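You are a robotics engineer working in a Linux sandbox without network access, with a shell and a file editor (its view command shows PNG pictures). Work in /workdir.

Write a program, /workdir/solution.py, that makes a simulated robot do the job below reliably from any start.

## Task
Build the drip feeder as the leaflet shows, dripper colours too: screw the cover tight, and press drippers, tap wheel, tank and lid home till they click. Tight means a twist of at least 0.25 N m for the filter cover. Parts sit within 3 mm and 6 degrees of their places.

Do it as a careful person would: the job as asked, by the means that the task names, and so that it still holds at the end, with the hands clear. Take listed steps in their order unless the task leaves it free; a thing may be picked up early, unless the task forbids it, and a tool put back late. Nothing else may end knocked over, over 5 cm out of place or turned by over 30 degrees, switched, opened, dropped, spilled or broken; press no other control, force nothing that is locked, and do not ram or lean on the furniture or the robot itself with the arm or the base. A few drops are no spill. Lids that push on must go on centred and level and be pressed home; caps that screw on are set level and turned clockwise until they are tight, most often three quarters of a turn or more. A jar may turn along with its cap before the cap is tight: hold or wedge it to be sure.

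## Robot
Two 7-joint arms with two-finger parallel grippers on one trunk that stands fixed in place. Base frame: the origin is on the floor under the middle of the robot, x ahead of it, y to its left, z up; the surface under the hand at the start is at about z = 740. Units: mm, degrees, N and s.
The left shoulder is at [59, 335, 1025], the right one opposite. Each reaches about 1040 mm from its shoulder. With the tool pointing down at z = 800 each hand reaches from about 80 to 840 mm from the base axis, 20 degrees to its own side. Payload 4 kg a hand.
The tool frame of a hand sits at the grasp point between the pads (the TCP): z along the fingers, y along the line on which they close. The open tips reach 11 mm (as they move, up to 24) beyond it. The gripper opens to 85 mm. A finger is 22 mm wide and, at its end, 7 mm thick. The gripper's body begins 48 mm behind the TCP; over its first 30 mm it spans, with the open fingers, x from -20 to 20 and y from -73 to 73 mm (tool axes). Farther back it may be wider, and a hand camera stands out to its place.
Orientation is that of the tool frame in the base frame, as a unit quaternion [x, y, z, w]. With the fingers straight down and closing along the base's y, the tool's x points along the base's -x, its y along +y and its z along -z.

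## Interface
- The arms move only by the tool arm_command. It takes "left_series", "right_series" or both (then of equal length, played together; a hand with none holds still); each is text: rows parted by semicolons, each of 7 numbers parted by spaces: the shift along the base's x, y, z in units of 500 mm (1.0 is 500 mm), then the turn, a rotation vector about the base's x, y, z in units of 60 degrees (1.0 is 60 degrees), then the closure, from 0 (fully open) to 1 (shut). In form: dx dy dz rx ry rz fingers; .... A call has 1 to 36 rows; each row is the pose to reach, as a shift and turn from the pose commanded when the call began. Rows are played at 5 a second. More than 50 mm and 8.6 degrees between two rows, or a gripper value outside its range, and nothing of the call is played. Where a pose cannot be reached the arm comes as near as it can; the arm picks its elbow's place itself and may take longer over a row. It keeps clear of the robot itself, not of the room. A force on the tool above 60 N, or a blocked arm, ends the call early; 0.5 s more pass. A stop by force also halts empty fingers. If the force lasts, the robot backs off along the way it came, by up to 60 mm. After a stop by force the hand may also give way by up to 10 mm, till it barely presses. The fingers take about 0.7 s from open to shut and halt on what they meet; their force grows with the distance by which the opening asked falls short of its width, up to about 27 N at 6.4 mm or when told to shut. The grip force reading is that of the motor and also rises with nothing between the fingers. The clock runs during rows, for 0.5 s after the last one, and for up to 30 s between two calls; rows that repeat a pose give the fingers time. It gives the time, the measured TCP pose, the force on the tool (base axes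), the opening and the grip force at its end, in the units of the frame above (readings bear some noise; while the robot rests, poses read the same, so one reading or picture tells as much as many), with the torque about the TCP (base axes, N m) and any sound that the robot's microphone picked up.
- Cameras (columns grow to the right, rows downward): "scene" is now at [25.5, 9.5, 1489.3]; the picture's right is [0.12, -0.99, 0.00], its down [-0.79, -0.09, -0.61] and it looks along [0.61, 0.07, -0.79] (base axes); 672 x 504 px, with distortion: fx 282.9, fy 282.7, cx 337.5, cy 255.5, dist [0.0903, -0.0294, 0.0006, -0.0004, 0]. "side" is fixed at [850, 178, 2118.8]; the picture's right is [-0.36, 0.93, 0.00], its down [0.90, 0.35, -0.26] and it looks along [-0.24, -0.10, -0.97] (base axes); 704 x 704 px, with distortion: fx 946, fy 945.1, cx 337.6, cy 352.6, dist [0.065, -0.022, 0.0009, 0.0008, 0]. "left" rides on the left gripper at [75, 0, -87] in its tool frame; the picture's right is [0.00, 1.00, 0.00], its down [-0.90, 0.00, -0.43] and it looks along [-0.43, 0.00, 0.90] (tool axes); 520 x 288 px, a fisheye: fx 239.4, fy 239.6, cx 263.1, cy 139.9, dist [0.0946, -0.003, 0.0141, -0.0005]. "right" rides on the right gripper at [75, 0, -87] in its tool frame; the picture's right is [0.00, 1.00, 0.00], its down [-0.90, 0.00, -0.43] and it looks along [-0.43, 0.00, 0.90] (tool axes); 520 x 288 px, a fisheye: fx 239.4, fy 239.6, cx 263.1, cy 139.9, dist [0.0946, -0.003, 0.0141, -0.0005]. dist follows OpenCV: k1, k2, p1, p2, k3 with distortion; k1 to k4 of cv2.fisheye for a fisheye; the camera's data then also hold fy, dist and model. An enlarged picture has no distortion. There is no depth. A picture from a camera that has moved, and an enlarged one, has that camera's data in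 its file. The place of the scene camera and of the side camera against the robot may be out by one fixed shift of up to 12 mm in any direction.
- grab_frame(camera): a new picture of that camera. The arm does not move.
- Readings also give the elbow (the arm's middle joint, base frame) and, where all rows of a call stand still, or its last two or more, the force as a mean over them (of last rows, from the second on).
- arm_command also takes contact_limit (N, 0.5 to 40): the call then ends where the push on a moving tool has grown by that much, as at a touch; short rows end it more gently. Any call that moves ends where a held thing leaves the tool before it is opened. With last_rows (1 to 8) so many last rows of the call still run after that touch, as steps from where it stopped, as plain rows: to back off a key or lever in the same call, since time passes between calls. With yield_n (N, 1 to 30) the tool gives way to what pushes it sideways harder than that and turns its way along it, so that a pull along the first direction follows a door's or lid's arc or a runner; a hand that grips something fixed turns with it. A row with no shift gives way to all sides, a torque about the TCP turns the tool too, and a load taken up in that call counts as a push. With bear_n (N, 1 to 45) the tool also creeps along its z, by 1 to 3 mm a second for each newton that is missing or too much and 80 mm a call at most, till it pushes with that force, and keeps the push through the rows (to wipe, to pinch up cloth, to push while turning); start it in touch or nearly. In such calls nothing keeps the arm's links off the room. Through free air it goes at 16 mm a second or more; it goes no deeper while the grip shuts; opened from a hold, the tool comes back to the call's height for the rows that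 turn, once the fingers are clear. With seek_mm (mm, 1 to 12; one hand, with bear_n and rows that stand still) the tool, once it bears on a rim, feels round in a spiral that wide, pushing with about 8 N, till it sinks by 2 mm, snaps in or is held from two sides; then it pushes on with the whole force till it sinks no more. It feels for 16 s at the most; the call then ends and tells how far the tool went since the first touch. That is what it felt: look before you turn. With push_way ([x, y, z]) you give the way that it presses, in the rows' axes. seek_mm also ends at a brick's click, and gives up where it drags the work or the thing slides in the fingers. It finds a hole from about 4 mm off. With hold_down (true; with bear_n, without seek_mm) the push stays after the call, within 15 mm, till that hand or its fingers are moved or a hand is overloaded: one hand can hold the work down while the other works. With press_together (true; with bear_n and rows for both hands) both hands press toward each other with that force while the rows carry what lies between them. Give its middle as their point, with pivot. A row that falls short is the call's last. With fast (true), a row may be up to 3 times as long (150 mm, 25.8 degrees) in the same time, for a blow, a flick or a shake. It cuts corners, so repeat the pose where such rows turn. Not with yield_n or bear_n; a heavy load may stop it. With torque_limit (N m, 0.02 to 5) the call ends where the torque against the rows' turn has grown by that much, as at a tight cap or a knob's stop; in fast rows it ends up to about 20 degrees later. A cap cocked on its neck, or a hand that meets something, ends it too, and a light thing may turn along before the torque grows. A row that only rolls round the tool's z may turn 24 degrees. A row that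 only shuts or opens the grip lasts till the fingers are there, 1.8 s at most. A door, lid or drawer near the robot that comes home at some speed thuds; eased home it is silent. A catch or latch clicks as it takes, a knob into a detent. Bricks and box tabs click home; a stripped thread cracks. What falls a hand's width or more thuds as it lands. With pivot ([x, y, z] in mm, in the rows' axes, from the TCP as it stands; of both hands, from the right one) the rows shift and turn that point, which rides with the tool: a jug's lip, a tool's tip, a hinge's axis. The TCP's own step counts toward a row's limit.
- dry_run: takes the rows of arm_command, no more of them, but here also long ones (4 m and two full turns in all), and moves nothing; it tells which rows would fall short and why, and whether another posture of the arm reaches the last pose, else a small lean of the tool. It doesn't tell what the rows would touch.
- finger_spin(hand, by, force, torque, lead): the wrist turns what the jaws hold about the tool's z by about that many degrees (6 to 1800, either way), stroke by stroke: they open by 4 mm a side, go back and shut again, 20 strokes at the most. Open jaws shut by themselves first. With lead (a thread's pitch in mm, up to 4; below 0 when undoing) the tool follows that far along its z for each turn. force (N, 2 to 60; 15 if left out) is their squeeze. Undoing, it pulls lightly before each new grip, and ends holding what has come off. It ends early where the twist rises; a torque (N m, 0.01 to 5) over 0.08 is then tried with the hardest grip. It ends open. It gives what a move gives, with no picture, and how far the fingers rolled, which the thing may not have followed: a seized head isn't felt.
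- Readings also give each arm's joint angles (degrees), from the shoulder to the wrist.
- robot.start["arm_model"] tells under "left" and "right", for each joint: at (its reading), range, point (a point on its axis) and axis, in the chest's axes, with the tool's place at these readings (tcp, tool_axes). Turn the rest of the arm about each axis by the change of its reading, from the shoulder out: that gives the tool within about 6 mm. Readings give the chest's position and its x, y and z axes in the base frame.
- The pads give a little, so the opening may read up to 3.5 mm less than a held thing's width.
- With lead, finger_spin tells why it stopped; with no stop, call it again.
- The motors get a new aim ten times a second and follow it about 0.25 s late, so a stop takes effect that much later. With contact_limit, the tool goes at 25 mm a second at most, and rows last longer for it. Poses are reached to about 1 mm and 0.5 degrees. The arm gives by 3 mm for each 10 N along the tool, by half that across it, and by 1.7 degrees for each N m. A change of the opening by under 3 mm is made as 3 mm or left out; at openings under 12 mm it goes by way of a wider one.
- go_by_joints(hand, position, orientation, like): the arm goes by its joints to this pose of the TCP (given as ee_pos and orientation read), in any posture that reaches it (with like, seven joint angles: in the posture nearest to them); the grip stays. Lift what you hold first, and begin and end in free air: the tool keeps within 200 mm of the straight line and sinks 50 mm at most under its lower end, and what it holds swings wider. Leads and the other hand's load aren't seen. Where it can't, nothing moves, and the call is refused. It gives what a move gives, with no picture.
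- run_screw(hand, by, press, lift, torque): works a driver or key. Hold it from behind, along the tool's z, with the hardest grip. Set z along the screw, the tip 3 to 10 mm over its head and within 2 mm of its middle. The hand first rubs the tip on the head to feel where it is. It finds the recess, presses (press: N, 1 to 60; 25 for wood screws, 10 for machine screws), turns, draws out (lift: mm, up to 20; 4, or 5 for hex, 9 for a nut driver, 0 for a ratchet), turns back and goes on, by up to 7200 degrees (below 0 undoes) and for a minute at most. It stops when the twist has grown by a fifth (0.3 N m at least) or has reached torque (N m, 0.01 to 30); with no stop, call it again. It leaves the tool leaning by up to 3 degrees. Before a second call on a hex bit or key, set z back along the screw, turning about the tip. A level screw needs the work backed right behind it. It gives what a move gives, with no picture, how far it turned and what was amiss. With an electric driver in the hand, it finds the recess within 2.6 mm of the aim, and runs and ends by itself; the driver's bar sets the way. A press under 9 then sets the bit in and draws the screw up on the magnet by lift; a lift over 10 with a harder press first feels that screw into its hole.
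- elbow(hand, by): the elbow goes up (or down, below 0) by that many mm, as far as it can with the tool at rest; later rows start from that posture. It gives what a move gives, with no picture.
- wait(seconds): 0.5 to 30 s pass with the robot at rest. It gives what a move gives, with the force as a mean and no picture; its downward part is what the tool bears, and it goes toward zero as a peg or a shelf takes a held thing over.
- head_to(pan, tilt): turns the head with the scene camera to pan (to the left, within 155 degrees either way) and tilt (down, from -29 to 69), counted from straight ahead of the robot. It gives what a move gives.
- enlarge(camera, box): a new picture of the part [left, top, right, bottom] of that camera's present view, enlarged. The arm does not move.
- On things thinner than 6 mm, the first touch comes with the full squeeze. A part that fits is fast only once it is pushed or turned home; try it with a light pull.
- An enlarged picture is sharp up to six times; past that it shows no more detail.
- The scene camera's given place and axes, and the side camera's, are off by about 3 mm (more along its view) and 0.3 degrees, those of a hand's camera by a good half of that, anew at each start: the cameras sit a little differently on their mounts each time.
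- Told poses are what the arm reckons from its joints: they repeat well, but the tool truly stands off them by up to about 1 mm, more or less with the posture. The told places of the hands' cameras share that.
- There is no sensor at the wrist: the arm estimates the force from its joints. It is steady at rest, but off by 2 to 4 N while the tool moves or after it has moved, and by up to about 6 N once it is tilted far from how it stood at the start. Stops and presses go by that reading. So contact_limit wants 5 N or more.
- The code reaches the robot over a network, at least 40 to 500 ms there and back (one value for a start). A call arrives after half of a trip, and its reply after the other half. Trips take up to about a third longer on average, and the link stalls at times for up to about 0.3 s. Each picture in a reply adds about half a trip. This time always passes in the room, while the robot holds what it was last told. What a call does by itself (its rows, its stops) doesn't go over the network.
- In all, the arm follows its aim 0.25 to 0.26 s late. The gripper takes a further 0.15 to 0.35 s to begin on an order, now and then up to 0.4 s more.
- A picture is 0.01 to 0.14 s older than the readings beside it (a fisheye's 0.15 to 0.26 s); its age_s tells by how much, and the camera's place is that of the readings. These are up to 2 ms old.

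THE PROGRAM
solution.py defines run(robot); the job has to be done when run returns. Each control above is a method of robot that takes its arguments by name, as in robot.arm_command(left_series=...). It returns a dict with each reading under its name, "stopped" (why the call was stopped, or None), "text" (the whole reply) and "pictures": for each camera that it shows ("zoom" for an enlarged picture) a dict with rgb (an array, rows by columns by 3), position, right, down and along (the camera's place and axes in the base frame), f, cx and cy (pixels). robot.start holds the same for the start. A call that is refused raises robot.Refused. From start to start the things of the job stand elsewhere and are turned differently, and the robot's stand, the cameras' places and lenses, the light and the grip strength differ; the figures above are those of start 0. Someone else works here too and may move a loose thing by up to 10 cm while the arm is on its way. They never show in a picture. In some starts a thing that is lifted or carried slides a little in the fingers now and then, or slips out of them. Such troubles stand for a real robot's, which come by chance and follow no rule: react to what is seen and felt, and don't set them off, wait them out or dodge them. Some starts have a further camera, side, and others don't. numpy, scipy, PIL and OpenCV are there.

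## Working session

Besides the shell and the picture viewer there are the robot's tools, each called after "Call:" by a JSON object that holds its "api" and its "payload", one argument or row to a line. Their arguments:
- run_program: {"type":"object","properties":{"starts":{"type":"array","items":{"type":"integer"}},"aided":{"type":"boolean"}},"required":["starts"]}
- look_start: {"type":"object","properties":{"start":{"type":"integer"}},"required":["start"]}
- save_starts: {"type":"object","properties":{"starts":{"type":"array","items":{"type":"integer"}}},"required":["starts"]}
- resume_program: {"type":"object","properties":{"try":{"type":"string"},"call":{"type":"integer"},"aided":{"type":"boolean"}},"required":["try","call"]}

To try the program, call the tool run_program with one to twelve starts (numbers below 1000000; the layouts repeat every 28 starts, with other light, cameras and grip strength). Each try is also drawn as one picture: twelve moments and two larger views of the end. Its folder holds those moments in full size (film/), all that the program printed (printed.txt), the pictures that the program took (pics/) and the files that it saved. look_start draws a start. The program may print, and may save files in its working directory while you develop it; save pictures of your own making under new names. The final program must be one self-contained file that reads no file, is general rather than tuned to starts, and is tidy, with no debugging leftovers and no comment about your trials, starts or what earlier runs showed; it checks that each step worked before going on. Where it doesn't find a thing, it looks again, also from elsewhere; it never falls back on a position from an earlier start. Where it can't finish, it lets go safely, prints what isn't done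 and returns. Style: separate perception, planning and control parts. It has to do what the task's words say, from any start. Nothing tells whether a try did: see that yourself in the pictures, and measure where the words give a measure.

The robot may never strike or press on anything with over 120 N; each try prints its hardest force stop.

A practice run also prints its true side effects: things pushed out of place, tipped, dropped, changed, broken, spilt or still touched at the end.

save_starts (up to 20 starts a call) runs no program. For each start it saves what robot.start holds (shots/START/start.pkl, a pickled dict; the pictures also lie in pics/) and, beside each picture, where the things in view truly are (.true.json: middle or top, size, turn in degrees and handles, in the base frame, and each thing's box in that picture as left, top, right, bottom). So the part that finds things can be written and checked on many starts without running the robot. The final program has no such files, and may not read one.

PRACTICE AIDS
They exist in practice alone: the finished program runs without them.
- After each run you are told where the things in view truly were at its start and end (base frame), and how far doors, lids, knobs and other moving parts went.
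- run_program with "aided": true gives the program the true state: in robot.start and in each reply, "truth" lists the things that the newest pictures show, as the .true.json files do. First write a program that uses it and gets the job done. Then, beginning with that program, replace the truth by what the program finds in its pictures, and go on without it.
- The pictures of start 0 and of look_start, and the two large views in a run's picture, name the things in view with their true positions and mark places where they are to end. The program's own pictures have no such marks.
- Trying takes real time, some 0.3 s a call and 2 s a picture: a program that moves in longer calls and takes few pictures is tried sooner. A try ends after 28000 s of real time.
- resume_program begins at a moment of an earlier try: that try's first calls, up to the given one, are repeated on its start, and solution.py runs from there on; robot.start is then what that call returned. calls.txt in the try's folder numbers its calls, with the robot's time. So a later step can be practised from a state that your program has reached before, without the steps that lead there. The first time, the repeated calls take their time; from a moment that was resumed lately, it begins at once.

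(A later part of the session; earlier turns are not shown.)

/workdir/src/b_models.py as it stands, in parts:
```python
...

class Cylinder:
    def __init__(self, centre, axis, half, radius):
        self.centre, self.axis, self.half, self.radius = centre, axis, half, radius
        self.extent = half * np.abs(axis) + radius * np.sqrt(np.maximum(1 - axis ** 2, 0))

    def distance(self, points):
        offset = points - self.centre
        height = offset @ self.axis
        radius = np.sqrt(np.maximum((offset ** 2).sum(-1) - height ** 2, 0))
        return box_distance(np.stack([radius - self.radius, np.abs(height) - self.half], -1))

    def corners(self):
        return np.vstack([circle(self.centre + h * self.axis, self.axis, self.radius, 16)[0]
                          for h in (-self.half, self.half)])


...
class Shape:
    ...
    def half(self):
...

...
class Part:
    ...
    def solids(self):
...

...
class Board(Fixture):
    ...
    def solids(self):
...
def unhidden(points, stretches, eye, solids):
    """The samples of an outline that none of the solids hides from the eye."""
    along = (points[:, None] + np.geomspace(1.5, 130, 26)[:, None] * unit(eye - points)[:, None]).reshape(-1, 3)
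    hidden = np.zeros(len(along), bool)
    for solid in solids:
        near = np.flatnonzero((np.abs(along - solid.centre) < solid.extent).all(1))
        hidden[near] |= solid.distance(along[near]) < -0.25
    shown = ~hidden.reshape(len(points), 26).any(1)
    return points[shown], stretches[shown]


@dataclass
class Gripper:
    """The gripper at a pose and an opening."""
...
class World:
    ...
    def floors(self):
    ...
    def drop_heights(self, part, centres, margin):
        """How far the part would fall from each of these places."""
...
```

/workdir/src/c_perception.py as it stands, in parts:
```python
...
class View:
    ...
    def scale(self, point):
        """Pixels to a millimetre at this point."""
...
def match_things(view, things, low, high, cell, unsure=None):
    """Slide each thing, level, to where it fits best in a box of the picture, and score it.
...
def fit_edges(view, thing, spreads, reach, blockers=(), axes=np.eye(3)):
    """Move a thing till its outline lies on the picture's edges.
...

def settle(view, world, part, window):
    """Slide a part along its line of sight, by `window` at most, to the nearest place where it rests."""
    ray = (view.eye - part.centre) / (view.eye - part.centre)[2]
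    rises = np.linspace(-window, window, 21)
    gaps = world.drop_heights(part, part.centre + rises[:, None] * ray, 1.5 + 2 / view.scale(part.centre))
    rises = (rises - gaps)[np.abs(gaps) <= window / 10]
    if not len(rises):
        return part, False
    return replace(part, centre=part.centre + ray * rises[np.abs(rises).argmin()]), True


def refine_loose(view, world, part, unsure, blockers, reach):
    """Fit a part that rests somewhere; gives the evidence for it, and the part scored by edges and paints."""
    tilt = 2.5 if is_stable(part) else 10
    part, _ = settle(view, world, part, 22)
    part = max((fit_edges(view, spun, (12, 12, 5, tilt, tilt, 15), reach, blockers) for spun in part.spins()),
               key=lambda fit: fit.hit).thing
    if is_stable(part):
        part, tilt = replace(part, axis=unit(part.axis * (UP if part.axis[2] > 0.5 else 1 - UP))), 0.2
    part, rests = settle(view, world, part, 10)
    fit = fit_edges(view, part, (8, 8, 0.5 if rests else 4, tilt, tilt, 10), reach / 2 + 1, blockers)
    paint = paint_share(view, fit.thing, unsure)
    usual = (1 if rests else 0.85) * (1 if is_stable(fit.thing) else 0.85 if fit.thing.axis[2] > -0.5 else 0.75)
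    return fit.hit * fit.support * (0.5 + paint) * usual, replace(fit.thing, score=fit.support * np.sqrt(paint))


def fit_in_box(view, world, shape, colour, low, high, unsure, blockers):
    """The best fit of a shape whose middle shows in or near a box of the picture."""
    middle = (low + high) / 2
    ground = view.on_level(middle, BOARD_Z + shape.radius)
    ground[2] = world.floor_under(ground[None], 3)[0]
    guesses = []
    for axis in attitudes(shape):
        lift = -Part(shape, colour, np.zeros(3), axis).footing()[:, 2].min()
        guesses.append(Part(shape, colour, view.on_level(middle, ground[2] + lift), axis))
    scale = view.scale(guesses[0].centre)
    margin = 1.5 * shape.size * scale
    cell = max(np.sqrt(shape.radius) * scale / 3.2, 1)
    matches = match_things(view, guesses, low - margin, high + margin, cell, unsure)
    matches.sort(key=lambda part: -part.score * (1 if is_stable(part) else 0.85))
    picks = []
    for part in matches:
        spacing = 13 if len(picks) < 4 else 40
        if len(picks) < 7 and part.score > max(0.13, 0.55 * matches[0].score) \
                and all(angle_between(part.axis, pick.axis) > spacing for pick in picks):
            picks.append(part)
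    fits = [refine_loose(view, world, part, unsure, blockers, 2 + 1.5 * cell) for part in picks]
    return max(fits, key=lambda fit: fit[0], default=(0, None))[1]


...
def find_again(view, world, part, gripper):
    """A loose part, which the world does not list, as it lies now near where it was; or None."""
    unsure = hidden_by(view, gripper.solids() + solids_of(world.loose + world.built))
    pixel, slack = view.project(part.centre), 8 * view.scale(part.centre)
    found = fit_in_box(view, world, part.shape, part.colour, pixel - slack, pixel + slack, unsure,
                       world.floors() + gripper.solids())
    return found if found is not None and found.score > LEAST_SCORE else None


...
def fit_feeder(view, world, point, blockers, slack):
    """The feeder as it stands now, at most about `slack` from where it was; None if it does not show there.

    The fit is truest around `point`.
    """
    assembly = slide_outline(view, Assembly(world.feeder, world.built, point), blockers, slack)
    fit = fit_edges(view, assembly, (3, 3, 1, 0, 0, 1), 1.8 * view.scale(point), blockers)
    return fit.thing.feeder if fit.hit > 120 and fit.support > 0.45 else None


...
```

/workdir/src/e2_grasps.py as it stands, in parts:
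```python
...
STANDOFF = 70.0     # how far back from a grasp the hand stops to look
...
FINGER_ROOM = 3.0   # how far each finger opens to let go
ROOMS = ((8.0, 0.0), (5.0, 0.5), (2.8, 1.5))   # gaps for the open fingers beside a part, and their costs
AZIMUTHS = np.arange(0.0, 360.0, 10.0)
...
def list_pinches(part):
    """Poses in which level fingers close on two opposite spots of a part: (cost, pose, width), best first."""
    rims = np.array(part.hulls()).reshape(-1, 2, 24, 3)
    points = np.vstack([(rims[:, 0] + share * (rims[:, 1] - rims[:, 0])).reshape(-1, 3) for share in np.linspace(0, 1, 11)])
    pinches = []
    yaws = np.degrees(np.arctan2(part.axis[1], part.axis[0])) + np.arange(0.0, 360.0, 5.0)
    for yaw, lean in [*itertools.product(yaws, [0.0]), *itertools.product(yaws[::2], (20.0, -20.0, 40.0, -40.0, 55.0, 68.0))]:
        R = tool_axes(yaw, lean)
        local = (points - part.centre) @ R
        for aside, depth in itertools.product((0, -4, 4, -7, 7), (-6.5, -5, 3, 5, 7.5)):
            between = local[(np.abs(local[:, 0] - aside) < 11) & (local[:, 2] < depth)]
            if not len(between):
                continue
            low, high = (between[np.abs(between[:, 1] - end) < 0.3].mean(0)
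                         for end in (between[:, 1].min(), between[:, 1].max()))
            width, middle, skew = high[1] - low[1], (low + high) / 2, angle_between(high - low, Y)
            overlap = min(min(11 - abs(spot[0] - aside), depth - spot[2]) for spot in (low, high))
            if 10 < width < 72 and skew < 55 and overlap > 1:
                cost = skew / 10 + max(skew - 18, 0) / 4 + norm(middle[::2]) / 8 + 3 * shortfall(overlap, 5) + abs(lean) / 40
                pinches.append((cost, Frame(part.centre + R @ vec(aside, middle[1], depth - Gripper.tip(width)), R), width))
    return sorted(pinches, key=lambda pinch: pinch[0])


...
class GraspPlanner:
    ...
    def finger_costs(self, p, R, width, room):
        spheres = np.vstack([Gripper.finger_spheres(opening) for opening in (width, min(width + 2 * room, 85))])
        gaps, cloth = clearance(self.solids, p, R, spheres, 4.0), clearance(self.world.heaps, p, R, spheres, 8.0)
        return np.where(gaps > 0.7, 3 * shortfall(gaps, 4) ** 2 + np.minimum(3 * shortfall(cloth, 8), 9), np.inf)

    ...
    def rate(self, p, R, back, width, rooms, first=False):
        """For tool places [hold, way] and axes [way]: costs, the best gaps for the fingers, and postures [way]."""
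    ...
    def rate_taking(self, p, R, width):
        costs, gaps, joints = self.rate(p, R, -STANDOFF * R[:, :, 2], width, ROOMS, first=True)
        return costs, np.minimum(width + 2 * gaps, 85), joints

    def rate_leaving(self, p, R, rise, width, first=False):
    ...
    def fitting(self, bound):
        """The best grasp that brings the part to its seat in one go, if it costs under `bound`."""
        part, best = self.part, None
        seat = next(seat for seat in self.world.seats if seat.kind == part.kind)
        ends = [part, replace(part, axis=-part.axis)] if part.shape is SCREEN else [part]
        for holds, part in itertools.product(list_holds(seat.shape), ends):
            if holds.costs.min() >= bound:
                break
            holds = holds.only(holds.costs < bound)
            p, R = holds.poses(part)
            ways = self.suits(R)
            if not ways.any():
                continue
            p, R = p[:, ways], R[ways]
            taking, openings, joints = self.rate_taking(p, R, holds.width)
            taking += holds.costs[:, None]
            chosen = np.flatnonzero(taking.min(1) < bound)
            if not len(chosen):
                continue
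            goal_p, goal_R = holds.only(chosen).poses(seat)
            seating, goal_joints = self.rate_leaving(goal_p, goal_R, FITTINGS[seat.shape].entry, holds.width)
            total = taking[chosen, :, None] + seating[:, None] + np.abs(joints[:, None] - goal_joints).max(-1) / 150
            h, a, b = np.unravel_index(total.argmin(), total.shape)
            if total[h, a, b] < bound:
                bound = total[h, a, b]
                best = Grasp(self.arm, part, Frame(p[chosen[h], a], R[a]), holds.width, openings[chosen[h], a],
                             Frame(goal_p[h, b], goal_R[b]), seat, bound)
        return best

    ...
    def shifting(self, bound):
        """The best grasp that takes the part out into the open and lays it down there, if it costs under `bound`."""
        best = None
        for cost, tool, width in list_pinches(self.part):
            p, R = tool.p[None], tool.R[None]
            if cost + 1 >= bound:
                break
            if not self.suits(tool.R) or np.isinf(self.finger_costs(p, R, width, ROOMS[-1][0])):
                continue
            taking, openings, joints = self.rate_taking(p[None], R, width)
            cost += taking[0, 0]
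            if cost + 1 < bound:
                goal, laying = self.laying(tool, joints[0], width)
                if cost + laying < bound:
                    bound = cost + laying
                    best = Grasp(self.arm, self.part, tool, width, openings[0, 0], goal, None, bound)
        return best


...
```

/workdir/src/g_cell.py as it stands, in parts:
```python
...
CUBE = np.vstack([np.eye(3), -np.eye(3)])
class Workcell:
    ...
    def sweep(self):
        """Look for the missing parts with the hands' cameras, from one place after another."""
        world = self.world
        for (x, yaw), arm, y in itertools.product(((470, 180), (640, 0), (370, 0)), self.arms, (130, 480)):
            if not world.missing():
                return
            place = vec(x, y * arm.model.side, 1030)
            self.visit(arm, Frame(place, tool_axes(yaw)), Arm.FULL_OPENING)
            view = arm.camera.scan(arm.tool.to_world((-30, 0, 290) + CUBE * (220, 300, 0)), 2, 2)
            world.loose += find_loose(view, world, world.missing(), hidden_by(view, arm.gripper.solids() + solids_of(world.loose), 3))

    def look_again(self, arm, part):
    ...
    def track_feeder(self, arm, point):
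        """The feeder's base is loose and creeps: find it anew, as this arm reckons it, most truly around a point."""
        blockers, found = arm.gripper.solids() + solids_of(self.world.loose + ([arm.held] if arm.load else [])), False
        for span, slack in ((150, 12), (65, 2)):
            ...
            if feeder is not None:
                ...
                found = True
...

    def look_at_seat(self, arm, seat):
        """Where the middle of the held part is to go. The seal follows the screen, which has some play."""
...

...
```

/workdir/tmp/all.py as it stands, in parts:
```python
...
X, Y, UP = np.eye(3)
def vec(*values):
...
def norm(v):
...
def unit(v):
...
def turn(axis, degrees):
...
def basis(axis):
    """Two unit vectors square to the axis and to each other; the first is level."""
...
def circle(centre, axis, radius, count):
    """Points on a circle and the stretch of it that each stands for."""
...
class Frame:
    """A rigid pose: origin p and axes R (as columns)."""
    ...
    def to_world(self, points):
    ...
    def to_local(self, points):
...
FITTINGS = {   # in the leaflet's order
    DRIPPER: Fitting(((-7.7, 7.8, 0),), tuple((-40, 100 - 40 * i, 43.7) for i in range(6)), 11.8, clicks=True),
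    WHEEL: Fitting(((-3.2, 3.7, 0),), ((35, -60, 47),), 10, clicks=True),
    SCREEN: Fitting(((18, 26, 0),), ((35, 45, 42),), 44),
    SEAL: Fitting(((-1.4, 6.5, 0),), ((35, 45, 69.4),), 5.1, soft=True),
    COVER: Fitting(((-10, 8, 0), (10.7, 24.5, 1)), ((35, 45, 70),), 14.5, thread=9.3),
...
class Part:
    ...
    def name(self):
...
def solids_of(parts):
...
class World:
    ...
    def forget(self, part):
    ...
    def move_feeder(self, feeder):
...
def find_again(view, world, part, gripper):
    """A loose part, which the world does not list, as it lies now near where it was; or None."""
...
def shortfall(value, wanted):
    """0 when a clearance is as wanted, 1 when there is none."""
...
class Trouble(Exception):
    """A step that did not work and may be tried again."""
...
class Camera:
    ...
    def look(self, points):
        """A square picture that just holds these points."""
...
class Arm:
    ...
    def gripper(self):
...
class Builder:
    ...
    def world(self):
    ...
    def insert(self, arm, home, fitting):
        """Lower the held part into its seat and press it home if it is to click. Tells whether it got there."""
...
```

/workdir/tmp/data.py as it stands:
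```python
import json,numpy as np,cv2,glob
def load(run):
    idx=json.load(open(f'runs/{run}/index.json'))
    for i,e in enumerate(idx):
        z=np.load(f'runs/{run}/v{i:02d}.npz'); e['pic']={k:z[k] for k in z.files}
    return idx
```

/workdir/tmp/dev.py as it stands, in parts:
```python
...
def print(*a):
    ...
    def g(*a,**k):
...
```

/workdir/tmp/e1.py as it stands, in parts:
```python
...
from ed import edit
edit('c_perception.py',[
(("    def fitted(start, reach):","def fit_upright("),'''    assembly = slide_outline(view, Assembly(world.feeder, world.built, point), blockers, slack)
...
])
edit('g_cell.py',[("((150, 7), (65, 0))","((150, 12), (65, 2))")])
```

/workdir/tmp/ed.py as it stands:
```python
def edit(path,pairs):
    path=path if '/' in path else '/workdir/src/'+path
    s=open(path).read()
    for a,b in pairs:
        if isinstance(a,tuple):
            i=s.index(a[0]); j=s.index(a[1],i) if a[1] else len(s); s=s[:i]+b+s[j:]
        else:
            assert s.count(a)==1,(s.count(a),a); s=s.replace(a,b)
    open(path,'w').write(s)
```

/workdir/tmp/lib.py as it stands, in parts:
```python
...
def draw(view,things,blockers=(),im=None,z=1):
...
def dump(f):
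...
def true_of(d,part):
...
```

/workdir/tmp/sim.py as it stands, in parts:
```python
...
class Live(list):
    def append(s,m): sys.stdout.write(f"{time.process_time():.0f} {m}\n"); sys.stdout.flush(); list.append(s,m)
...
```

View /workdir/tmp/m.jpg

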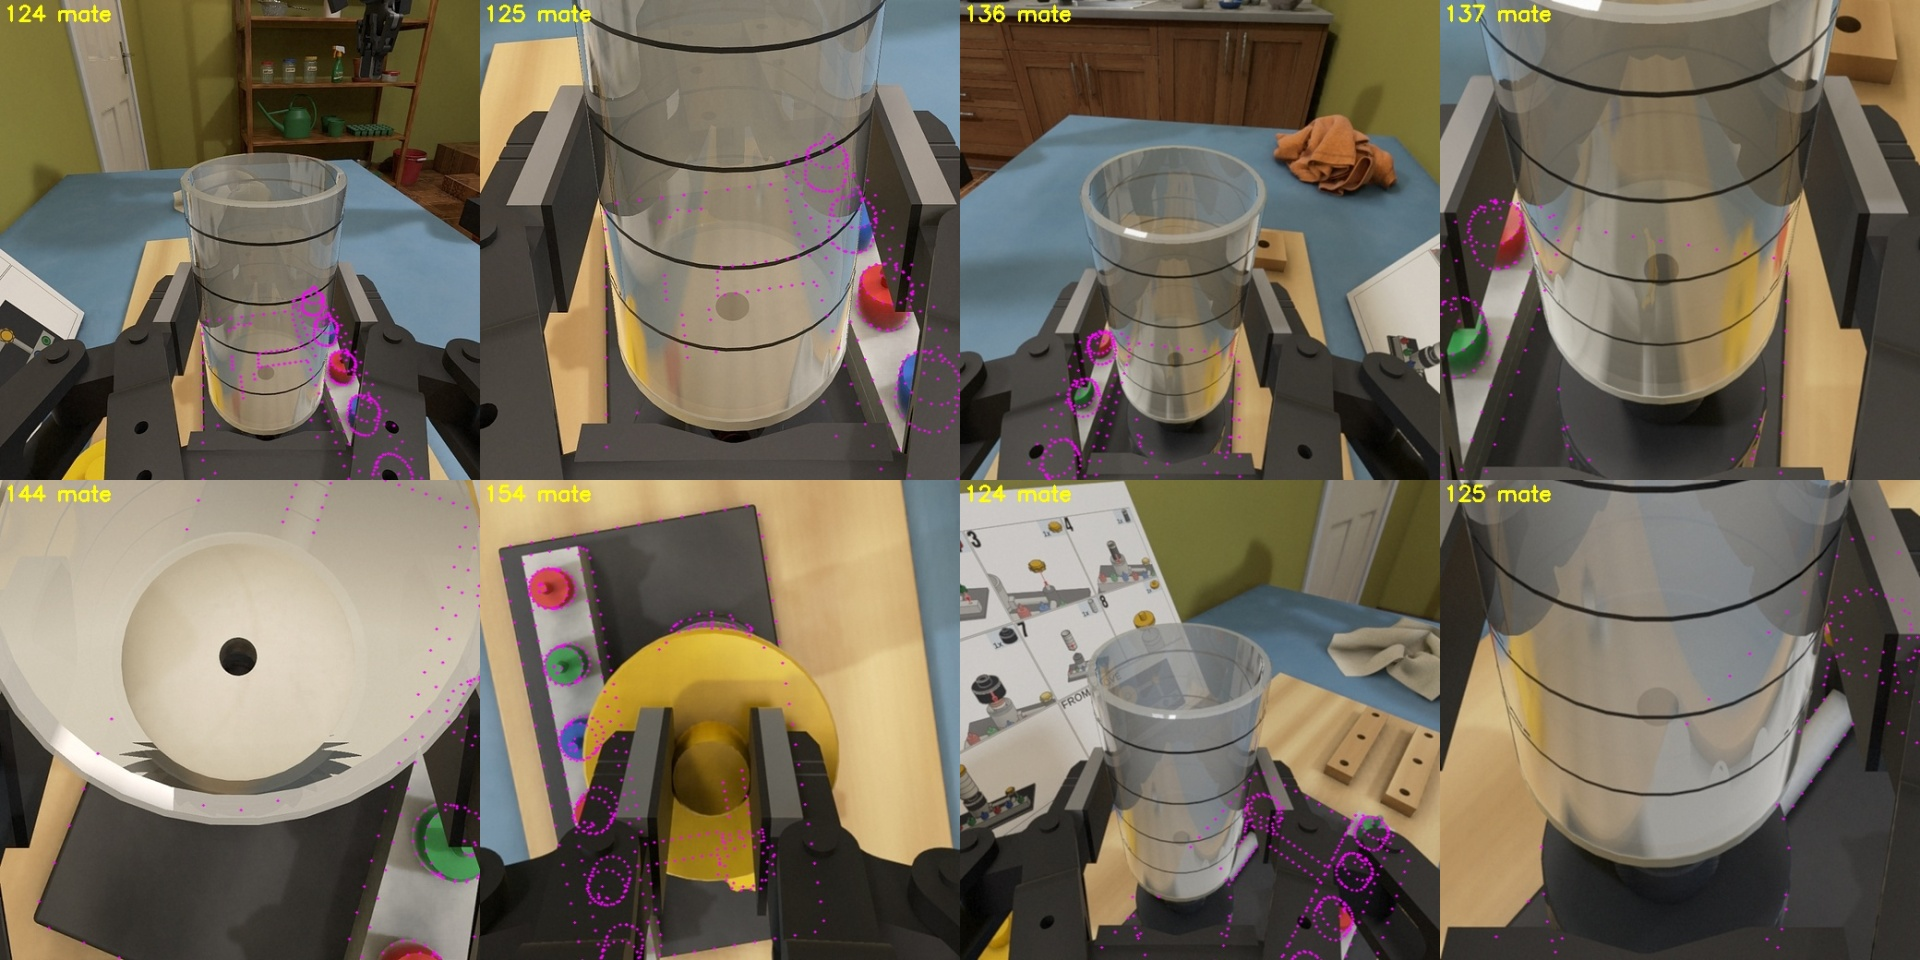

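```bash
cd /workdir && export OMP_NUM_THREADS=1 OPENBLAS_NUM_THREADS=1 && cat tmp/t20.py; cat > tmp/e.py <<'E'
import sys; sys.path.insert(0,'/workdir/tmp')
from ed import edit
edit('b_models.py',[
('''class Cylinder:
''','''def slab_crossing(starts, ways, half):
    """After how many of their `ways` lines enter and leave the range from -half to half."""
    ways = np.where(np.abs(ways) < 1e-9, 1e-9, ways)
    return -starts / ways - half / np.abs(ways), -starts / ways + half / np.abs(ways)


class Cylinder:
'''),
('''    def corners(self):
        return np.vstack([circle(self.centre + h''','''    def crossing(self, points, ways, skin):
        """How far along their ways lines from these points enter and leave it, under its skin."""
        across = np.array(basis(self.axis)).T
        offset, drift = (points - self.centre) @ across, ways @ across
        room = (self.radius - skin) ** 2 - norm(offset) ** 2 + (offset * unit(drift)).sum(-1) ** 2
        side = slab_crossing((offset * unit(drift)).sum(-1), norm(drift), np.sign(room) * np.sqrt(np.abs(room)))
        ends = slab_crossing((points - self.centre) @ self.axis, ways @ self.axis, self.half - skin)
        return np.maximum(side[0], ends[0]), np.minimum(side[1], ends[1])

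    def corners(self):
        return np.vstack([circle(self.centre + h'''),
('''    def corners(self):
        return self.centre + (self.SIGNS''','''    def crossing(self, points, ways, skin):
        enter, leave = slab_crossing((points - self.centre) @ self.R, ways @ self.R, self.half - skin)
        return enter.max(-1), leave.min(-1)

    def corners(self):
        return self.centre + (self.SIGNS'''),
(('''    along = (points[:, None] + np.geomspace(1.5, 130''','''    return points[shown], stretches[shown]


@dataclass
class Gripper'''),'''    shown = np.ones(len(points), bool)
    for solid in solids:
        enter, leave = solid.crossing(points, unit(eye - points), 0.25)
        shown &= np.maximum(enter, 1.5) >= np.minimum(leave, norm(eye - points))
'''),
])
edit('c_perception.py',[
(('def settle(view','def refine_loose'),'''def settled(view, world, part, window):
    """The part slid along its line of sight, by `window` at most, to each place where it rests; the nearest first."""
    ray = (view.eye - part.centre) / (view.eye - part.centre)[2]
    rises = np.linspace(-window, window, 21)
    gaps = world.drop_heights(part, part.centre + rises[:, None] * ray, 1.5 + 2 / view.scale(part.centre))
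    rises = sorted((rises - gaps)[np.abs(gaps) <= window / 10], key=abs)
    return [replace(part, centre=part.centre + ray * rise) for i, rise in enumerate(rises)
            if all(abs(rise - nearer) > 4 for nearer in rises[:i])]


'''),
("    part, _ = settle(view, world, part, 22)\n",""),
("    part, rests = settle(view, world, part, 10)\n    fit = fit_edges(view, part,","    rests = settled(view, world, part, 10)\n    fit = fit_edges(view, (rests + [part])[0],"),
('''def fit_in_box(view, world, shape, colour, low, high, unsure, blockers):
    """The best fit of a shape whose middle shows in or near a box of the picture."""''','''def fit_in_box(view, world, shape, colour, low, high, unsure, blockers, expected=()):
    """The best fit of a shape whose middle shows in or near a box of the picture, or of one of the `expected` parts."""'''),
("    fits = [refine_loose(view, world, part, unsure, blockers, 2 + 1.5 * cell) for part in picks]\n",
'''    picks = [one for part in picks for one in settled(view, world, part, 22)[:2] or [part]]
    fits = [refine_loose(view, world, part, unsure, blockers, 2 + 1.5 * cell) for part in (*picks, *expected)]
'''),
("world.floors() + gripper.solids())\n    return found if","world.floors() + gripper.solids(), [part])\n    return found if"),
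])
E
python3 tmp/e.py; (python3 tmp/t34.py 0 2 > tmp/o0.txt & python3 tmp/t34.py 1 2 > tmp/o1.txt; wait); cat tmp/o0.txt tmp/o1.txt | sort | grep -v "014_start21/d1[0-3]"
```

```text
from lib import *
import lib
for d in dumps('014_start21','mate'):
    if not isinstance(d['thing'],Feeder): continue
    v,w,g=d['view'],d['world'],d['gripper']; t=time.time()
    bl=g.solids()+[Cylinder(g.tool.to_world((0,0,25)),UP,30 if len(w.built)==7 else 20,17 if len(w.built)>5 else 11)]
    pt=g.tool.to_world((0,0,25))*(1,1,0)+790*UP
    _f=fit_edges; L=[]
    lib.fit_edges=lambda *a,**k: (L.append(_f(*a,**k)),L[-1])[1]
    r=fit_feeder(v,w,pt,bl,12)
    T=[t for t in d['truth'] if t['name']=='feeder base']
    print(d['file'][-8:-4],len(w.built),round(v.scale(pt),1),r and (r.centre.round(1),rotvec(r.frame.R)[2].round(1)),len(L),round(L[-1].hit),round(L[-1].support,2),T and (T[0]['centre'],T[0]['yaw']),round(time.time()-t,1))
011_start4/d016 green dripper [-1.11  3.41 -0.53] 0 0.76
011_start4/d036 filter cover NONE; true is off by [-39.65  39.01  -8.15]
014_start21/d025 red dripper [0.05 3.1  0.15] 0 0.66
014_start21/d057 filter screen [-3.03 -0.7  -0.69] 0 0.63
014_start21/d093 orange seal [-0.91  0.1   4.63] 0 0.42
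014_start21/d095 orange seal [-1.79  0.88  4.32] 0 0.34
016_start14/d072 orange seal [ 2.86 -1.33  6.73] 157 0.62
016_start14/d073 orange seal [-7.01 -1.02  7.37] -1 0.51
016_start5/d061 green dripper [ 2.41 -2.48 -0.06] 0 0.78
93 median 1.59 time 0.73
94 median 1.64 time 0.72
```

```bash
cd /workdir && export OMP_NUM_THREADS=1 OPENBLAS_NUM_THREADS=1 && cat > tmp/t35.py <<'E'
from lib import *
import lib
rl=lib.refine_loose; ims=[]
def f(view,world,part,*a):
    e,r=rl(view,world,part,*a); print('  from',part.centre,part.axis,'->',r.centre,r.axis,round(e),round(r.score,2)); L.append((e,r)); return e,r
lib.refine_loose=f
for n in sys.argv[1:]:
    d=dump(n); w=d['world']; p=d['part']; w.forget(p); L=[]
    print(n,true_of(d,p), w.board.centre)
    find_again(d['view'],w,p,d['gripper'])
    ims+=[draw(d['view'],[r],w.floors()) for e,r in (max(L,key=lambda x:x[0]),L[-1])]
cv2.imwrite('tmp/m.jpg',np.hstack([cv2.resize(i,(480,480)) for i in ims]))
E
python3 tmp/t35.py 016_start14/d072 016_start14/d073
```

```text
016_start14/d072 {'name': 'orange seal', 'centre': [778.0, 39.0, 748.0], 'size': [32.0, 32.0, 13.0], 'yaw': 100.0, 'tilt': 15, 'foot_top_z': [737.0, 760.0]} [639.55  10.37 750.  ]
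  from [780.87  37.75 751.4 ] [0. 0. 1.] -> [780.95  37.72 751.06] [0. 0. 1.] 106 0.47
  from [779.5   37.61 748.69] [0.26 0.   0.97] -> [780.94  37.72 751.04] [0. 0. 1.] 104 0.47
  from [780.84  38.06 752.94] [-0.   -0.26  0.97] -> [780.96  37.73 751.08] [0. 0. 1.] 99 0.46
  from [781.06  37.17 752.94] [0.   0.26 0.97] -> [780.95  37.72 751.05] [0. 0. 1.] 104 0.47
  from [781.33  38.2  756.5 ] [ 0.  0. -1.] -> [780.86  37.67 754.73] [-0.13  0.   -0.99] 115 0.62
  from [783.76  37.6  752.21] [-0.71  0.    0.71] -> [781.94  37.62 754.09] [-0.46  0.04  0.88] 75 0.46
  from [782.56  41.33 748.53] [ 0.23 -0.    0.97] -> [782.    40.5  748.97] [ 0.29 -0.06  0.96] 54 0.35
016_start14/d073 {'name': 'orange seal', 'centre': [778.0, 39.0, 748.0], 'size': [32.0, 32.0, 13.0], 'yaw': 100.0, 'tilt': 15, 'foot_top_z': [737.0, 760.0]} [639.55  10.37 750.  ]
  from [772.24  38.5  756.5 ] [0. 0. 1.] -> [777.83  39.03 751.41] [-0. -0.  1.] 54 0.38
  from [772.24  38.87 754.8 ] [0.26 0.   0.97] -> [770.99  37.98 755.37] [ 0.25 -0.    0.97] 71 0.51
  from [771.01  37.04 758.21] [0.   0.26 0.97] -> [777.83  39.04 751.41] [-0. -0.  1.] 56 0.38
  from [774.17  38.65 756.5 ] [ 0.  0. -1.] -> [772.28  38.47 756.68] [-0.04  0.04 -1.  ] 41 0.34
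  from [767.09  36.85 765.86] [-0.92 -0.38  0.  ] -> [768.77  36.11 765.63] [-0.96 -0.27 -0.  ] 36 0.34
  from [770.58  37.38 762.21] [-0.71  0.    0.71] -> [772.2   37.93 761.47] [-0.55 -0.1   0.83] 39 0.28
  from [761.52  36.52 765.86] [1. 0. 0.] -> [761.53  37.13 765.97] [0.99 0.06 0.14] 36 0.33
  from [780.86  37.67 754.73] [-0.13  0.   -0.99] -> [777.82  38.98 754.91] [-0.21  0.01 -0.98] 67 0.48
```

View /workdir/tmp/m.jpg

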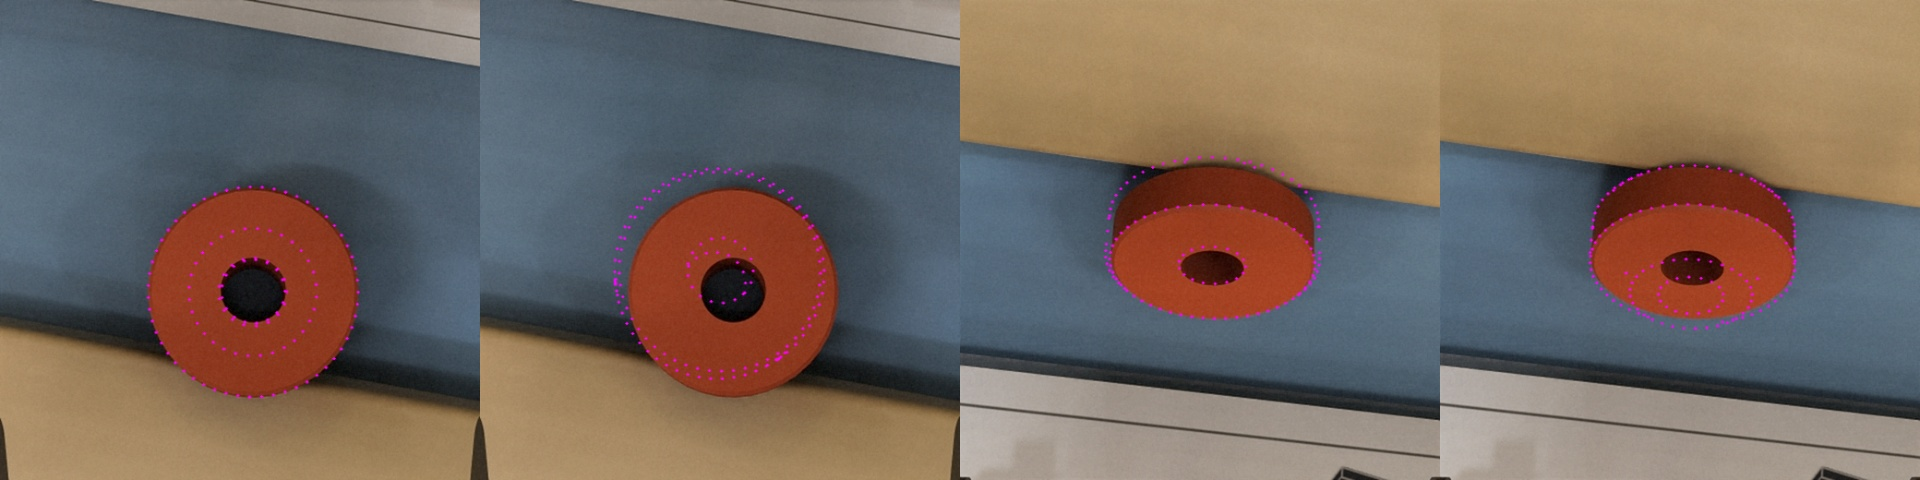

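```bash
cd /workdir && export OMP_NUM_THREADS=1 OPENBLAS_NUM_THREADS=1 && cat > tmp/e.py <<'E'
import sys; sys.path.insert(0,'/workdir/tmp')
from ed import edit
edit('c_perception.py',[
("1.5 + 2 / view.scale(part.centre))","3.5 + 1 / view.scale(part.centre))"),
("    fits = [refine_loose(view, world, part, unsure, blockers, 2 + 1.5 * cell) for part in (*picks, *expected)]\n",
"""    picks += match_things(view, [expected], low - margin, high + margin, cell, unsure) if expected else []
    fits = [refine_loose(view, world, part, unsure, blockers, 2 + 1.5 * cell) for part in picks]
"""),
("expected=()):","expected=None):"),
(", or of one of the `expected` parts.","; `expected` is a further guess."),
("gripper.solids(), [part])","gripper.solids(), part)"),
])
E
python3 tmp/e.py; python3 tmp/t35.py 016_start14/d072 016_start14/d073;  (python3 tmp/t34.py 0 2 > tmp/o0.txt & python3 tmp/t34.py 1 2 > tmp/o1.txt; wait); cat tmp/o0.txt tmp/o1.txt | sort | grep -v "014_start21/d1[0-3]"
```

```text
016_start14/d072 {'name': 'orange seal', 'centre': [778.0, 39.0, 748.0], 'size': [32.0, 32.0, 13.0], 'yaw': 100.0, 'tilt': 15, 'foot_top_z': [737.0, 760.0]} [639.55  10.37 750.  ]
  from [780.87  37.75 751.4 ] [0. 0. 1.] -> [780.95  37.72 751.06] [0. 0. 1.] 106 0.47
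  from [779.5   37.61 748.69] [0.26 0.   0.97] -> [780.94  37.72 751.04] [0. 0. 1.] 104 0.47
  from [780.69  38.07 751.89] [-0.   -0.26  0.97] -> [780.96  37.73 751.08] [0. 0. 1.] 99 0.46
  from [780.91  37.18 751.89] [0.   0.26 0.97] -> [780.94  37.73 751.04] [0. 0. 1.] 105 0.47
  from [781.22  38.21 755.7 ] [ 0.  0. -1.] -> [780.84  37.67 754.55] [-0.13  0.   -0.99] 115 0.62
  from [783.76  37.6  752.21] [-0.71  0.    0.71] -> [781.25  37.68 750.82] [-0.4   0.01  0.92] 99 0.52
  from [779.57  37.63 748.53] [ 0.23 -0.    0.97] -> [779.55  37.67 749.3 ] [ 0.26 -0.    0.96] 212 0.72
016_start14/d073 {'name': 'orange seal', 'centre': [778.0, 39.0, 748.0], 'size': [32.0, 32.0, 13.0], 'yaw': 100.0, 'tilt': 15, 'foot_top_z': [737.0, 760.0]} [639.55  10.37 750.  ]
  from [776.64  39.36 751.4 ] [0. 0. 1.] -> [777.19  39.18 748.91] [0.2  0.   0.98] 97 0.61
  from [772.24  38.5  756.5 ] [0. 0. 1.] -> [777.83  39.03 751.41] [-0. -0.  1.] 54 0.38
  from [777.45  39.9  748.69] [0.26 0.   0.97] -> [777.3   39.2  748.79] [0.2  0.   0.98] 96 0.6
  from [772.62  38.95 754.35] [0.26 0.   0.97] -> [777.31  39.2  748.78] [0.2  0.   0.98] 96 0.61
  from [773.63  37.52 755.17] [0.   0.26 0.97] -> [777.83  39.04 751.41] [-0. -0.  1.] 55 0.38
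  from [782.94  40.33 746.5 ] [ 0.  0. -1.] -> [772.3   38.31 756.7 ] [-0.04  0.03 -1.  ] 41 0.34
  from [774.17  38.65 756.5 ] [ 0.  0. -1.] -> [772.28  38.47 756.68] [-0.04  0.04 -1.  ] 41 0.34
  from [767.09  36.85 765.86] [-0.92 -0.38  0.  ] -> [775.91  38.66 755.84] [-0.93 -0.34  0.13] 33 0.35
  from [770.58  37.38 762.21] [-0.71  0.    0.71] -> [776.57  38.55 755.82] [-0.58 -0.05  0.82] 41 0.31
  from [766.37  37.47 760.11] [1. 0. 0.] -> [775.16  38.79 750.47] [0.97 0.13 0.19] 61 0.57
  from [761.52  36.52 765.86] [1. 0. 0.] -> [766.52  38.34 760.55] [0.98 0.04 0.19] 53 0.42
  from [777.44  38.96 754.73] [-0.13  0.   -0.99] -> [778.9   39.23 753.03] [-0.24  0.01 -0.97] 102 0.61
011_start4/d016 green dripper [-1.11  3.41 -0.53] 0 0.76
011_start4/d036 filter cover NONE; true is off by [-39.65  39.01  -8.15]
014_start21/d025 red dripper [0.05 3.09 0.14] 0 0.66
014_start21/d057 filter screen [-3.03 -0.7  -0.69] 0 0.63
014_start21/d093 orange seal [-0.92  0.1   4.63] 0 0.42
014_start21/d095 orange seal [-1.79  0.87  4.3 ] 0 0.34
016_start14/d073 orange seal [0.9  0.23 5.03] 151 0.61
016_start5/d061 green dripper [ 2.4  -2.48 -0.06] 0 0.78
93 median 1.57 time 0.74
93 median 1.59 time 0.73
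```

```bash
cd /workdir && export OMP_NUM_THREADS=1 OPENBLAS_NUM_THREADS=1 && sed -i 's/0.85 if fit.thing.axis\[2\] > -0.5 else 0.75)/0.85 if fit.thing.axis[2] > -0.5 else 0.65)/' src/c_perception.py && cat > tmp/t20.py <<'E'
from lib import *
import lib
k,n=map(int,sys.argv[1:3]); _f=fit_edges; L=[]
lib.fit_edges=lambda *a,**k: (L.append(_f(*a,**k)),L[-1])[1]
F=[f for f in sorted(glob.glob('runs/%s/d*.pkl'%sys.argv[3])) if pickle.load(open(f,'rb'))['tag']=='mate']
for i,f in enumerate(F):
    if (i//2)%n!=k: continue
    d=dump(f); v,w,g=d['view'],d['world'],d['gripper']; t=time.time(); pt=d['point']
    if len(w.built)<int(sys.argv[4]): continue
    bl=g.solids()+solids_of(w.loose+d['held']); slack=2 if i%2 else 12
    r=fit_feeder(v,w,pt,bl,slack); fit=L[-1]
    T=[t for t in d['truth'] if t['name']=='feeder base']
    e=''
    if T:
        Ft=Frame(vec(*T[0]['centre'][:2],750),turn(UP,T[0]['yaw']+90)); loc=w.feeder.frame.to_local(pt)
        e=fit.thing.feeder.frame.to_world(loc)-Ft.to_world(loc)
    print(f[9:-4],len(w.built),[h.name[:6] for h in d['held']],slack,'OK' if r else '--',fit.thing.centre-pt,'hit',round(fit.hit),'miss',round(fit.missed),round(fit.support,2),'err',e,round(time.time()-t,1))
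E
(python3 tmp/t20.py 0 2 '016_start*' 9 > tmp/o0.txt & python3 tmp/t20.py 1 2 '016_start*' 9 > tmp/o1.txt; wait); cat tmp/o0.txt tmp/o1.txt | sort
```

```text
start14/d107 9 ['filter'] 12 OK [ 0.99 -0.31 -0.09] hit 797 miss 247 0.76 err [ 1.68  0.44 -0.43] 0.3
start14/d108 9 ['filter'] 2 OK [-0.51  0.59 -0.64] hit 190 miss 84 0.69 err [1.56 0.57 0.2 ] 0.2
start14/d110 9 ['filter'] 12 OK [ 0.17 -0.2  -0.31] hit 754 miss 222 0.77 err [ 1.74  0.43 -0.11] 0.3
start14/d111 9 ['filter'] 2 OK [-0.55  0.78 -0.59] hit 208 miss 76 0.73 err [1.51 0.7  0.52] 0.2
start14/d112 9 [] 12 OK [-0.29  0.08 -0.81] hit 1506 miss 465 0.76 err [ 1.24  0.82 -0.29] 0.4
start14/d113 9 [] 2 OK [-0.08 -0.23  0.16] hit 130 miss 30 0.81 err [ 1.16  0.59 -0.13] 0.2
start14/d116 9 [] 12 OK [ 0.93 -0.15  0.21] hit 1368 miss 402 0.77 err [2.09 0.44 0.08] 0.4
start14/d117 9 [] 2 OK [-0.01 -0.76 -0.4 ] hit 372 miss 163 0.7 err [ 2.12 -0.28 -0.29] 0.2
start14/d118 9 [] 12 OK [-0.9   1.42 -0.33] hit 1728 miss 516 0.77 err [ 1.23  1.1  -0.58] 0.4
start14/d119 9 [] 2 OK [-0.32 -0.37  0.7 ] hit 145 miss 25 0.85 err [0.93 0.73 0.12] 0.2
start14/d124 10 ['feed t'] 12 -- [-3.35  5.25  0.13] hit 49 miss 25 0.66 err [-2.45  6.    0.28] 0.3
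start14/d125 10 ['feed t'] 2 -- [-0.64  2.55 -0.09] hit 42 miss 30 0.59 err [0.25 3.3  0.06] 0.2
start14/d131 10 ['feed t'] 12 OK [-0.42 -0.5   0.03] hit 123 miss 52 0.7 err [0.48 0.25 0.18] 0.3
start14/d132 10 ['feed t'] 2 -- [ 0.11  1.07 -0.02] hit 85 miss 9 0.91 err [ 0.38  1.62 -0.55] 0.3
start14/d134 10 ['feed t'] 12 -- [-0.15  0.77 -0.01] hit 96 miss 41 0.7 err [ 0.19  1.96 -0.6 ] 0.3
start14/d135 10 ['feed t'] 2 OK [ 0.03 -0.63 -0.08] hit 129 miss 13 0.91 err [ 0.02  0.07 -0.91] 0.2
start14/d138 11 ['tank l'] 12 OK [0.54 0.34 0.69] hit 1209 miss 388 0.76 err [ 0.58  1.42 -0.3 ] 0.4
start14/d139 11 ['tank l'] 2 OK [-0.35 -0.2   0.16] hit 965 miss 427 0.69 err [ 0.24  1.24 -0.22] 0.3
start14/d141 11 ['tank l'] 12 OK [0.28 0.08 0.35] hit 1155 miss 354 0.77 err [ 0.53  1.34 -0.  ] 0.4
start14/d142 11 ['tank l'] 2 OK [-0.31 -0.14 -0.06] hit 880 miss 473 0.65 err [ 0.22  1.2  -0.13] 0.3
start21/d086 9 ['filter'] 12 OK [-1.53 -0.51  1.28] hit 753 miss 288 0.72 err [-1.21  0.02 -1.34] 0.3
start21/d087 9 ['filter'] 2 OK [-0.16  0.85  0.33] hit 278 miss 121 0.7 err [-1.26  0.79 -0.71] 0.2
start21/d089 9 ['filter'] 12 OK [1.26 0.24 0.6 ] hit 640 miss 352 0.65 err [ 0.    1.06 -0.02] 0.3
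start21/d090 9 ['filter'] 2 OK [-0.94  0.04 -0.28] hit 188 miss 124 0.6 err [-0.6   0.94  0.22] 0.2
start21/d091 9 [] 12 OK [ 0.47  1.   -1.27] hit 1769 miss 290 0.86 err [-0.13  1.73 -0.88] 0.4
start21/d092 9 [] 2 OK [-0.17 -0.87 -0.3 ] hit 779 miss 285 0.73 err [-0.29  0.86 -1.17] 0.2
start21/d095 9 [] 12 OK [0.63 0.57 1.19] hit 1055 miss 457 0.7 err [0.34 1.38 0.02] 0.4
start21/d096 9 [] 2 OK [-0.23  0.22 -0.26] hit 566 miss 430 0.57 err [ 0.14  1.7  -0.15] 0.2
start21/d097 9 [] 12 OK [-0.27  0.26 -0.53] hit 1539 miss 413 0.79 err [-0.23  1.88 -0.7 ] 0.4
start21/d098 9 [] 2 OK [-0.22 -0.63 -0.27] hit 580 miss 348 0.62 err [-0.45  1.23 -0.98] 0.2
start21/d103 10 ['feed t'] 12 OK [ 0.77 -2.01 -1.03] hit 981 miss 359 0.73 err [ 0.3  -0.8  -2.04] 0.3
start21/d104 10 ['feed t'] 2 OK [-0.05  0.52 -0.7 ] hit 571 miss 342 0.63 err [ 0.26 -0.31 -2.73] 0.3
start21/d106 10 ['feed t'] 12 OK [-0.09 -0.12  0.03] hit 986 miss 310 0.76 err [ 0.18 -0.49 -2.6 ] 0.3
start21/d107 10 ['feed t'] 2 OK [-0.09  0.25 -0.35] hit 542 miss 306 0.64 err [ 0.1  -0.31 -2.92] 0.2
start21/d110 11 ['tank l'] 12 OK [0.69 1.39 0.84] hit 1513 miss 432 0.78 err [ 0.8   0.05 -2.04] 0.4
start21/d111 11 ['tank l'] 2 OK [-0.01  0.36 -0.19] hit 766 miss 386 0.67 err [ 0.78  0.39 -2.29] 0.3
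start21/d113 11 ['tank l'] 12 OK [ 0.16 -0.42  0.97] hit 1562 miss 363 0.81 err [ 0.94 -0.05 -1.3 ] 0.4
start21/d114 11 ['tank l'] 2 OK [ 0.23  0.36 -0.05] hit 823 miss 321 0.72 err [ 1.13  0.32 -1.32] 0.3
start24/d107 9 ['filter'] 12 OK [ 1.85 -1.7  -1.06] hit 1328 miss 557 0.7 err [ 1.52 -1.21 -0.8 ] 0.4
start24/d108 9 ['filter'] 2 OK [-0.31  0.58  0.45] hit 301 miss 124 0.71 err [ 1.19 -0.6  -0.3 ] 0.2
start24/d110 9 ['filter'] 12 OK [ 0.21 -0.7  -0.69] hit 1228 miss 512 0.71 err [ 1.39 -1.3  -0.99] 0.3
start24/d111 9 ['filter'] 2 OK [-0.28  0.03  0.54] hit 264 miss 111 0.7 err [ 1.11 -1.25 -0.42] 0.2
start24/d112 9 [] 12 OK [-0.21 -0.34 -0.35] hit 1546 miss 314 0.83 err [ 0.89 -1.32 -1.06] 0.3
start24/d113 9 [] 2 -- [-0.37  0.69  0.37] hit 110 miss 18 0.86 err [ 0.53 -0.63 -0.69] 0.2
start24/d116 9 [] 12 OK [0.17 0.1  0.9 ] hit 1479 miss 441 0.77 err [ 1.07 -1.21 -0.16] 0.3
start24/d117 9 [] 2 OK [ 0.11  0.78 -0.65] hit 246 miss 93 0.73 err [ 1.17 -0.43 -0.81] 0.2
start24/d118 9 [] 12 OK [-0.38 -0.93 -0.48] hit 1588 miss 317 0.83 err [ 0.79 -1.37 -1.29] 0.3
start24/d119 9 [] 2 -- [-0.34  0.56  0.35] hit 99 miss 26 0.79 err [ 0.45 -0.83 -0.9 ] 0.2
start24/d124 10 ['feed t'] 12 -- [ 2.26 -1.59  0.18] hit 90 miss 27 0.77 err [ 3.05 -2.98 -1.07] 0.3
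start24/d125 10 ['feed t'] 2 -- [0.11 0.95 0.2 ] hit 97 miss 21 0.82 err [ 0.89 -0.44 -1.05] 0.3
start24/d136 10 ['feed t'] 12 OK [-1.18  1.94  0.04] hit 137 miss 32 0.81 err [-0.4   0.55 -1.21] 0.3
start24/d137 10 ['feed t'] 2 OK [-0.61  2.73  0.01] hit 133 miss 61 0.69 err [ 0.17  1.35 -1.24] 0.3
start24/d143 10 ['feed t'] 12 OK [0.71 0.26 0.61] hit 614 miss 172 0.78 err [ 1.5  -1.12 -0.65] 0.3
start24/d144 10 ['feed t'] 2 -- [ 0.02  0.95 -0.23] hit 118 miss 40 0.75 err [ 1.53  0.42 -0.15] 0.2
start24/d146 10 ['feed t'] 12 OK [ 0.48 -0.39 -0.02] hit 650 miss 170 0.79 err [ 1.99 -0.92  0.05] 0.3
start24/d147 10 ['feed t'] 2 -- [ 0.02  0.43 -0.18] hit 99 miss 22 0.82 err [ 1.94 -0.05  0.32] 0.3
start24/d150 11 ['tank l'] 12 OK [-1.29  1.28  0.18] hit 689 miss 258 0.73 err [0.63 0.8  0.68] 0.4
start24/d151 11 ['tank l'] 2 OK [-0.06 -0.16 -0.79] hit 652 miss 309 0.68 err [ 0.66  0.99 -0.14] 0.3
start24/d153 11 ['tank l'] 12 OK [-0.08 -0.53  0.35] hit 547 miss 172 0.76 err [0.63 0.49 0.35] 0.4
start24/d154 11 ['tank l'] 2 OK [0.15 0.06 0.42] hit 482 miss 269 0.64 err [0.98 0.41 1.26] 0.3
```

```bash
cd /workdir && export OMP_NUM_THREADS=1 OPENBLAS_NUM_THREADS=1 && cat > tmp/e.py <<'E'
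import sys; sys.path.insert(0,'/workdir/tmp')
from ed import edit
edit('c_perception.py',[
('''    """The feeder as it stands now, at most about `slack` from where it was; None if it does not show there.

    The fit is truest around `point`.
''','''    """The feeder as it stands now, at most about `slack` from where it was; None if it is plainly not there.

    The fit is truest around `point`. With too little of it in sight, it is taken to stand as before.
'''),
("    return fit.thing.feeder if fit.hit > 120 and fit.support > 0.45 else None\n",
'''    if fit.hit + fit.missed < 240:
        return world.feeder
    return fit.thing.feeder if fit.support > 0.45 else None
'''),
])
edit('g_cell.py',[
(("        blockers, found = arm.gripper.solids()","    def look_at_seat"),'''        world = self.world
        blockers = arm.gripper.solids() + solids_of(world.loose + ([arm.held] if arm.load else []))
        feeder = fit_feeder(arm.camera.look(point + 150 * CUBE), world, point, blockers, 12)
        if feeder is None:
            raise Trouble("the feeder is not where it was")
        world.move_feeder(feeder)
        world.move_feeder(fit_feeder(arm.camera.look(point + 65 * CUBE), world, point, blockers, 2) or feeder)

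'''),
])
edit('e2_grasps.py',[
("ROOMS = (","GRAZE = 2.0         # fingers that come down to a part need that much less room beneath them\nROOMS = ("),
("        for aside, depth in itertools.product((0, -4, 4, -7, 7), (-6.5, -5, 3, 5, 7.5)):",
"""        by_its_faces = abs(R[:, 1] @ part.axis) > 0.999
        for aside, depth in itertools.product((0, -4, 4, -7, 7), (3, 5, 7.5) + (-6,) * int(by_its_faces)):"""),
("3 * shortfall(gaps, 4) ** 2 + np.minimum(3 * shortfall(cloth, 8), 9)","6 * shortfall(gaps, 3.5) ** 2 + np.minimum(3 * shortfall(cloth, 8), 9)"),
("self.rate(p, R, -STANDOFF * R[:, :, 2], width, ROOMS, first=True)","self.rate(p + GRAZE * UP, R, -STANDOFF * R[:, :, 2], width, ROOMS, first=True)"),
("np.isinf(self.finger_costs(p, R, width, ROOMS[-1][0]))","np.isinf(self.finger_costs(p + GRAZE * UP, R, width, ROOMS[-1][0]))"),
("            seating, goal_joints = self.rate_leaving(goal_p, goal_R, FITTINGS[seat.shape].entry, holds.width)\n",
"            seating, goal_joints = self.rate_leaving(goal_p, goal_R, fitting.entry, holds.width - 3 * fitting.soft)\n"),
("        part, best = self.part, None\n","        part, fitting, best = self.part, FITTINGS[self.part.shape], None\n"),
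])
E
python3 tmp/e.py; grep -n "def \|argv" tmp/sim.py | head -40; cat tmp/s1.py
```

```text
7:def truth_world(st,rng):
17:        def pen(p):
26:    def append(s,m): sys.stdout.write(f"{time.process_time():.0f} {m}\n"); sys.stdout.flush(); list.append(s,m)
29:    def __init__(s,st):
32:    def go(s,k,real):
50:    def arm_command(s,**k): return s.go(k,True)
51:    def wait(s,**k): return dict(text='')
52:    def dry_run(s,**k): return s.go(k,False)
53:def sim(a):
57:    def gb(): C.world=W; C.make_room()
59:    def la(arm,part):
66:    def insp(arm,seat,rise): C.travel(arm,plan_inspection(W,arm,seat.at(seat.shape.half+rise))); return replace(seat,centre=seat.at(rise)),True
68:    def ins(arm,home,f): arm.move(home.shifted(f.thread*UP),2.5); return True
72:    def fetch(g):
79:    def wp(s,*a): log.append('(via)'); return PathPlanner._wp(s,*a)
82:    def travel(arm,goal):
92:    for r in Pool(2).imap_unordered(sim,[(int(sys.argv[1]),int(s)) for s in sys.argv[2:] or range(28)]): sys.stdout.write(r[:900]+'\n'); sys.stdout.flush()
import faulthandler,sys
faulthandler.dump_traceback_later(200,exit=True)
import sim; sim.LIVE=True
sys.stdout.write(sim.sim((0,int(sys.argv[1])))+'\n')
```

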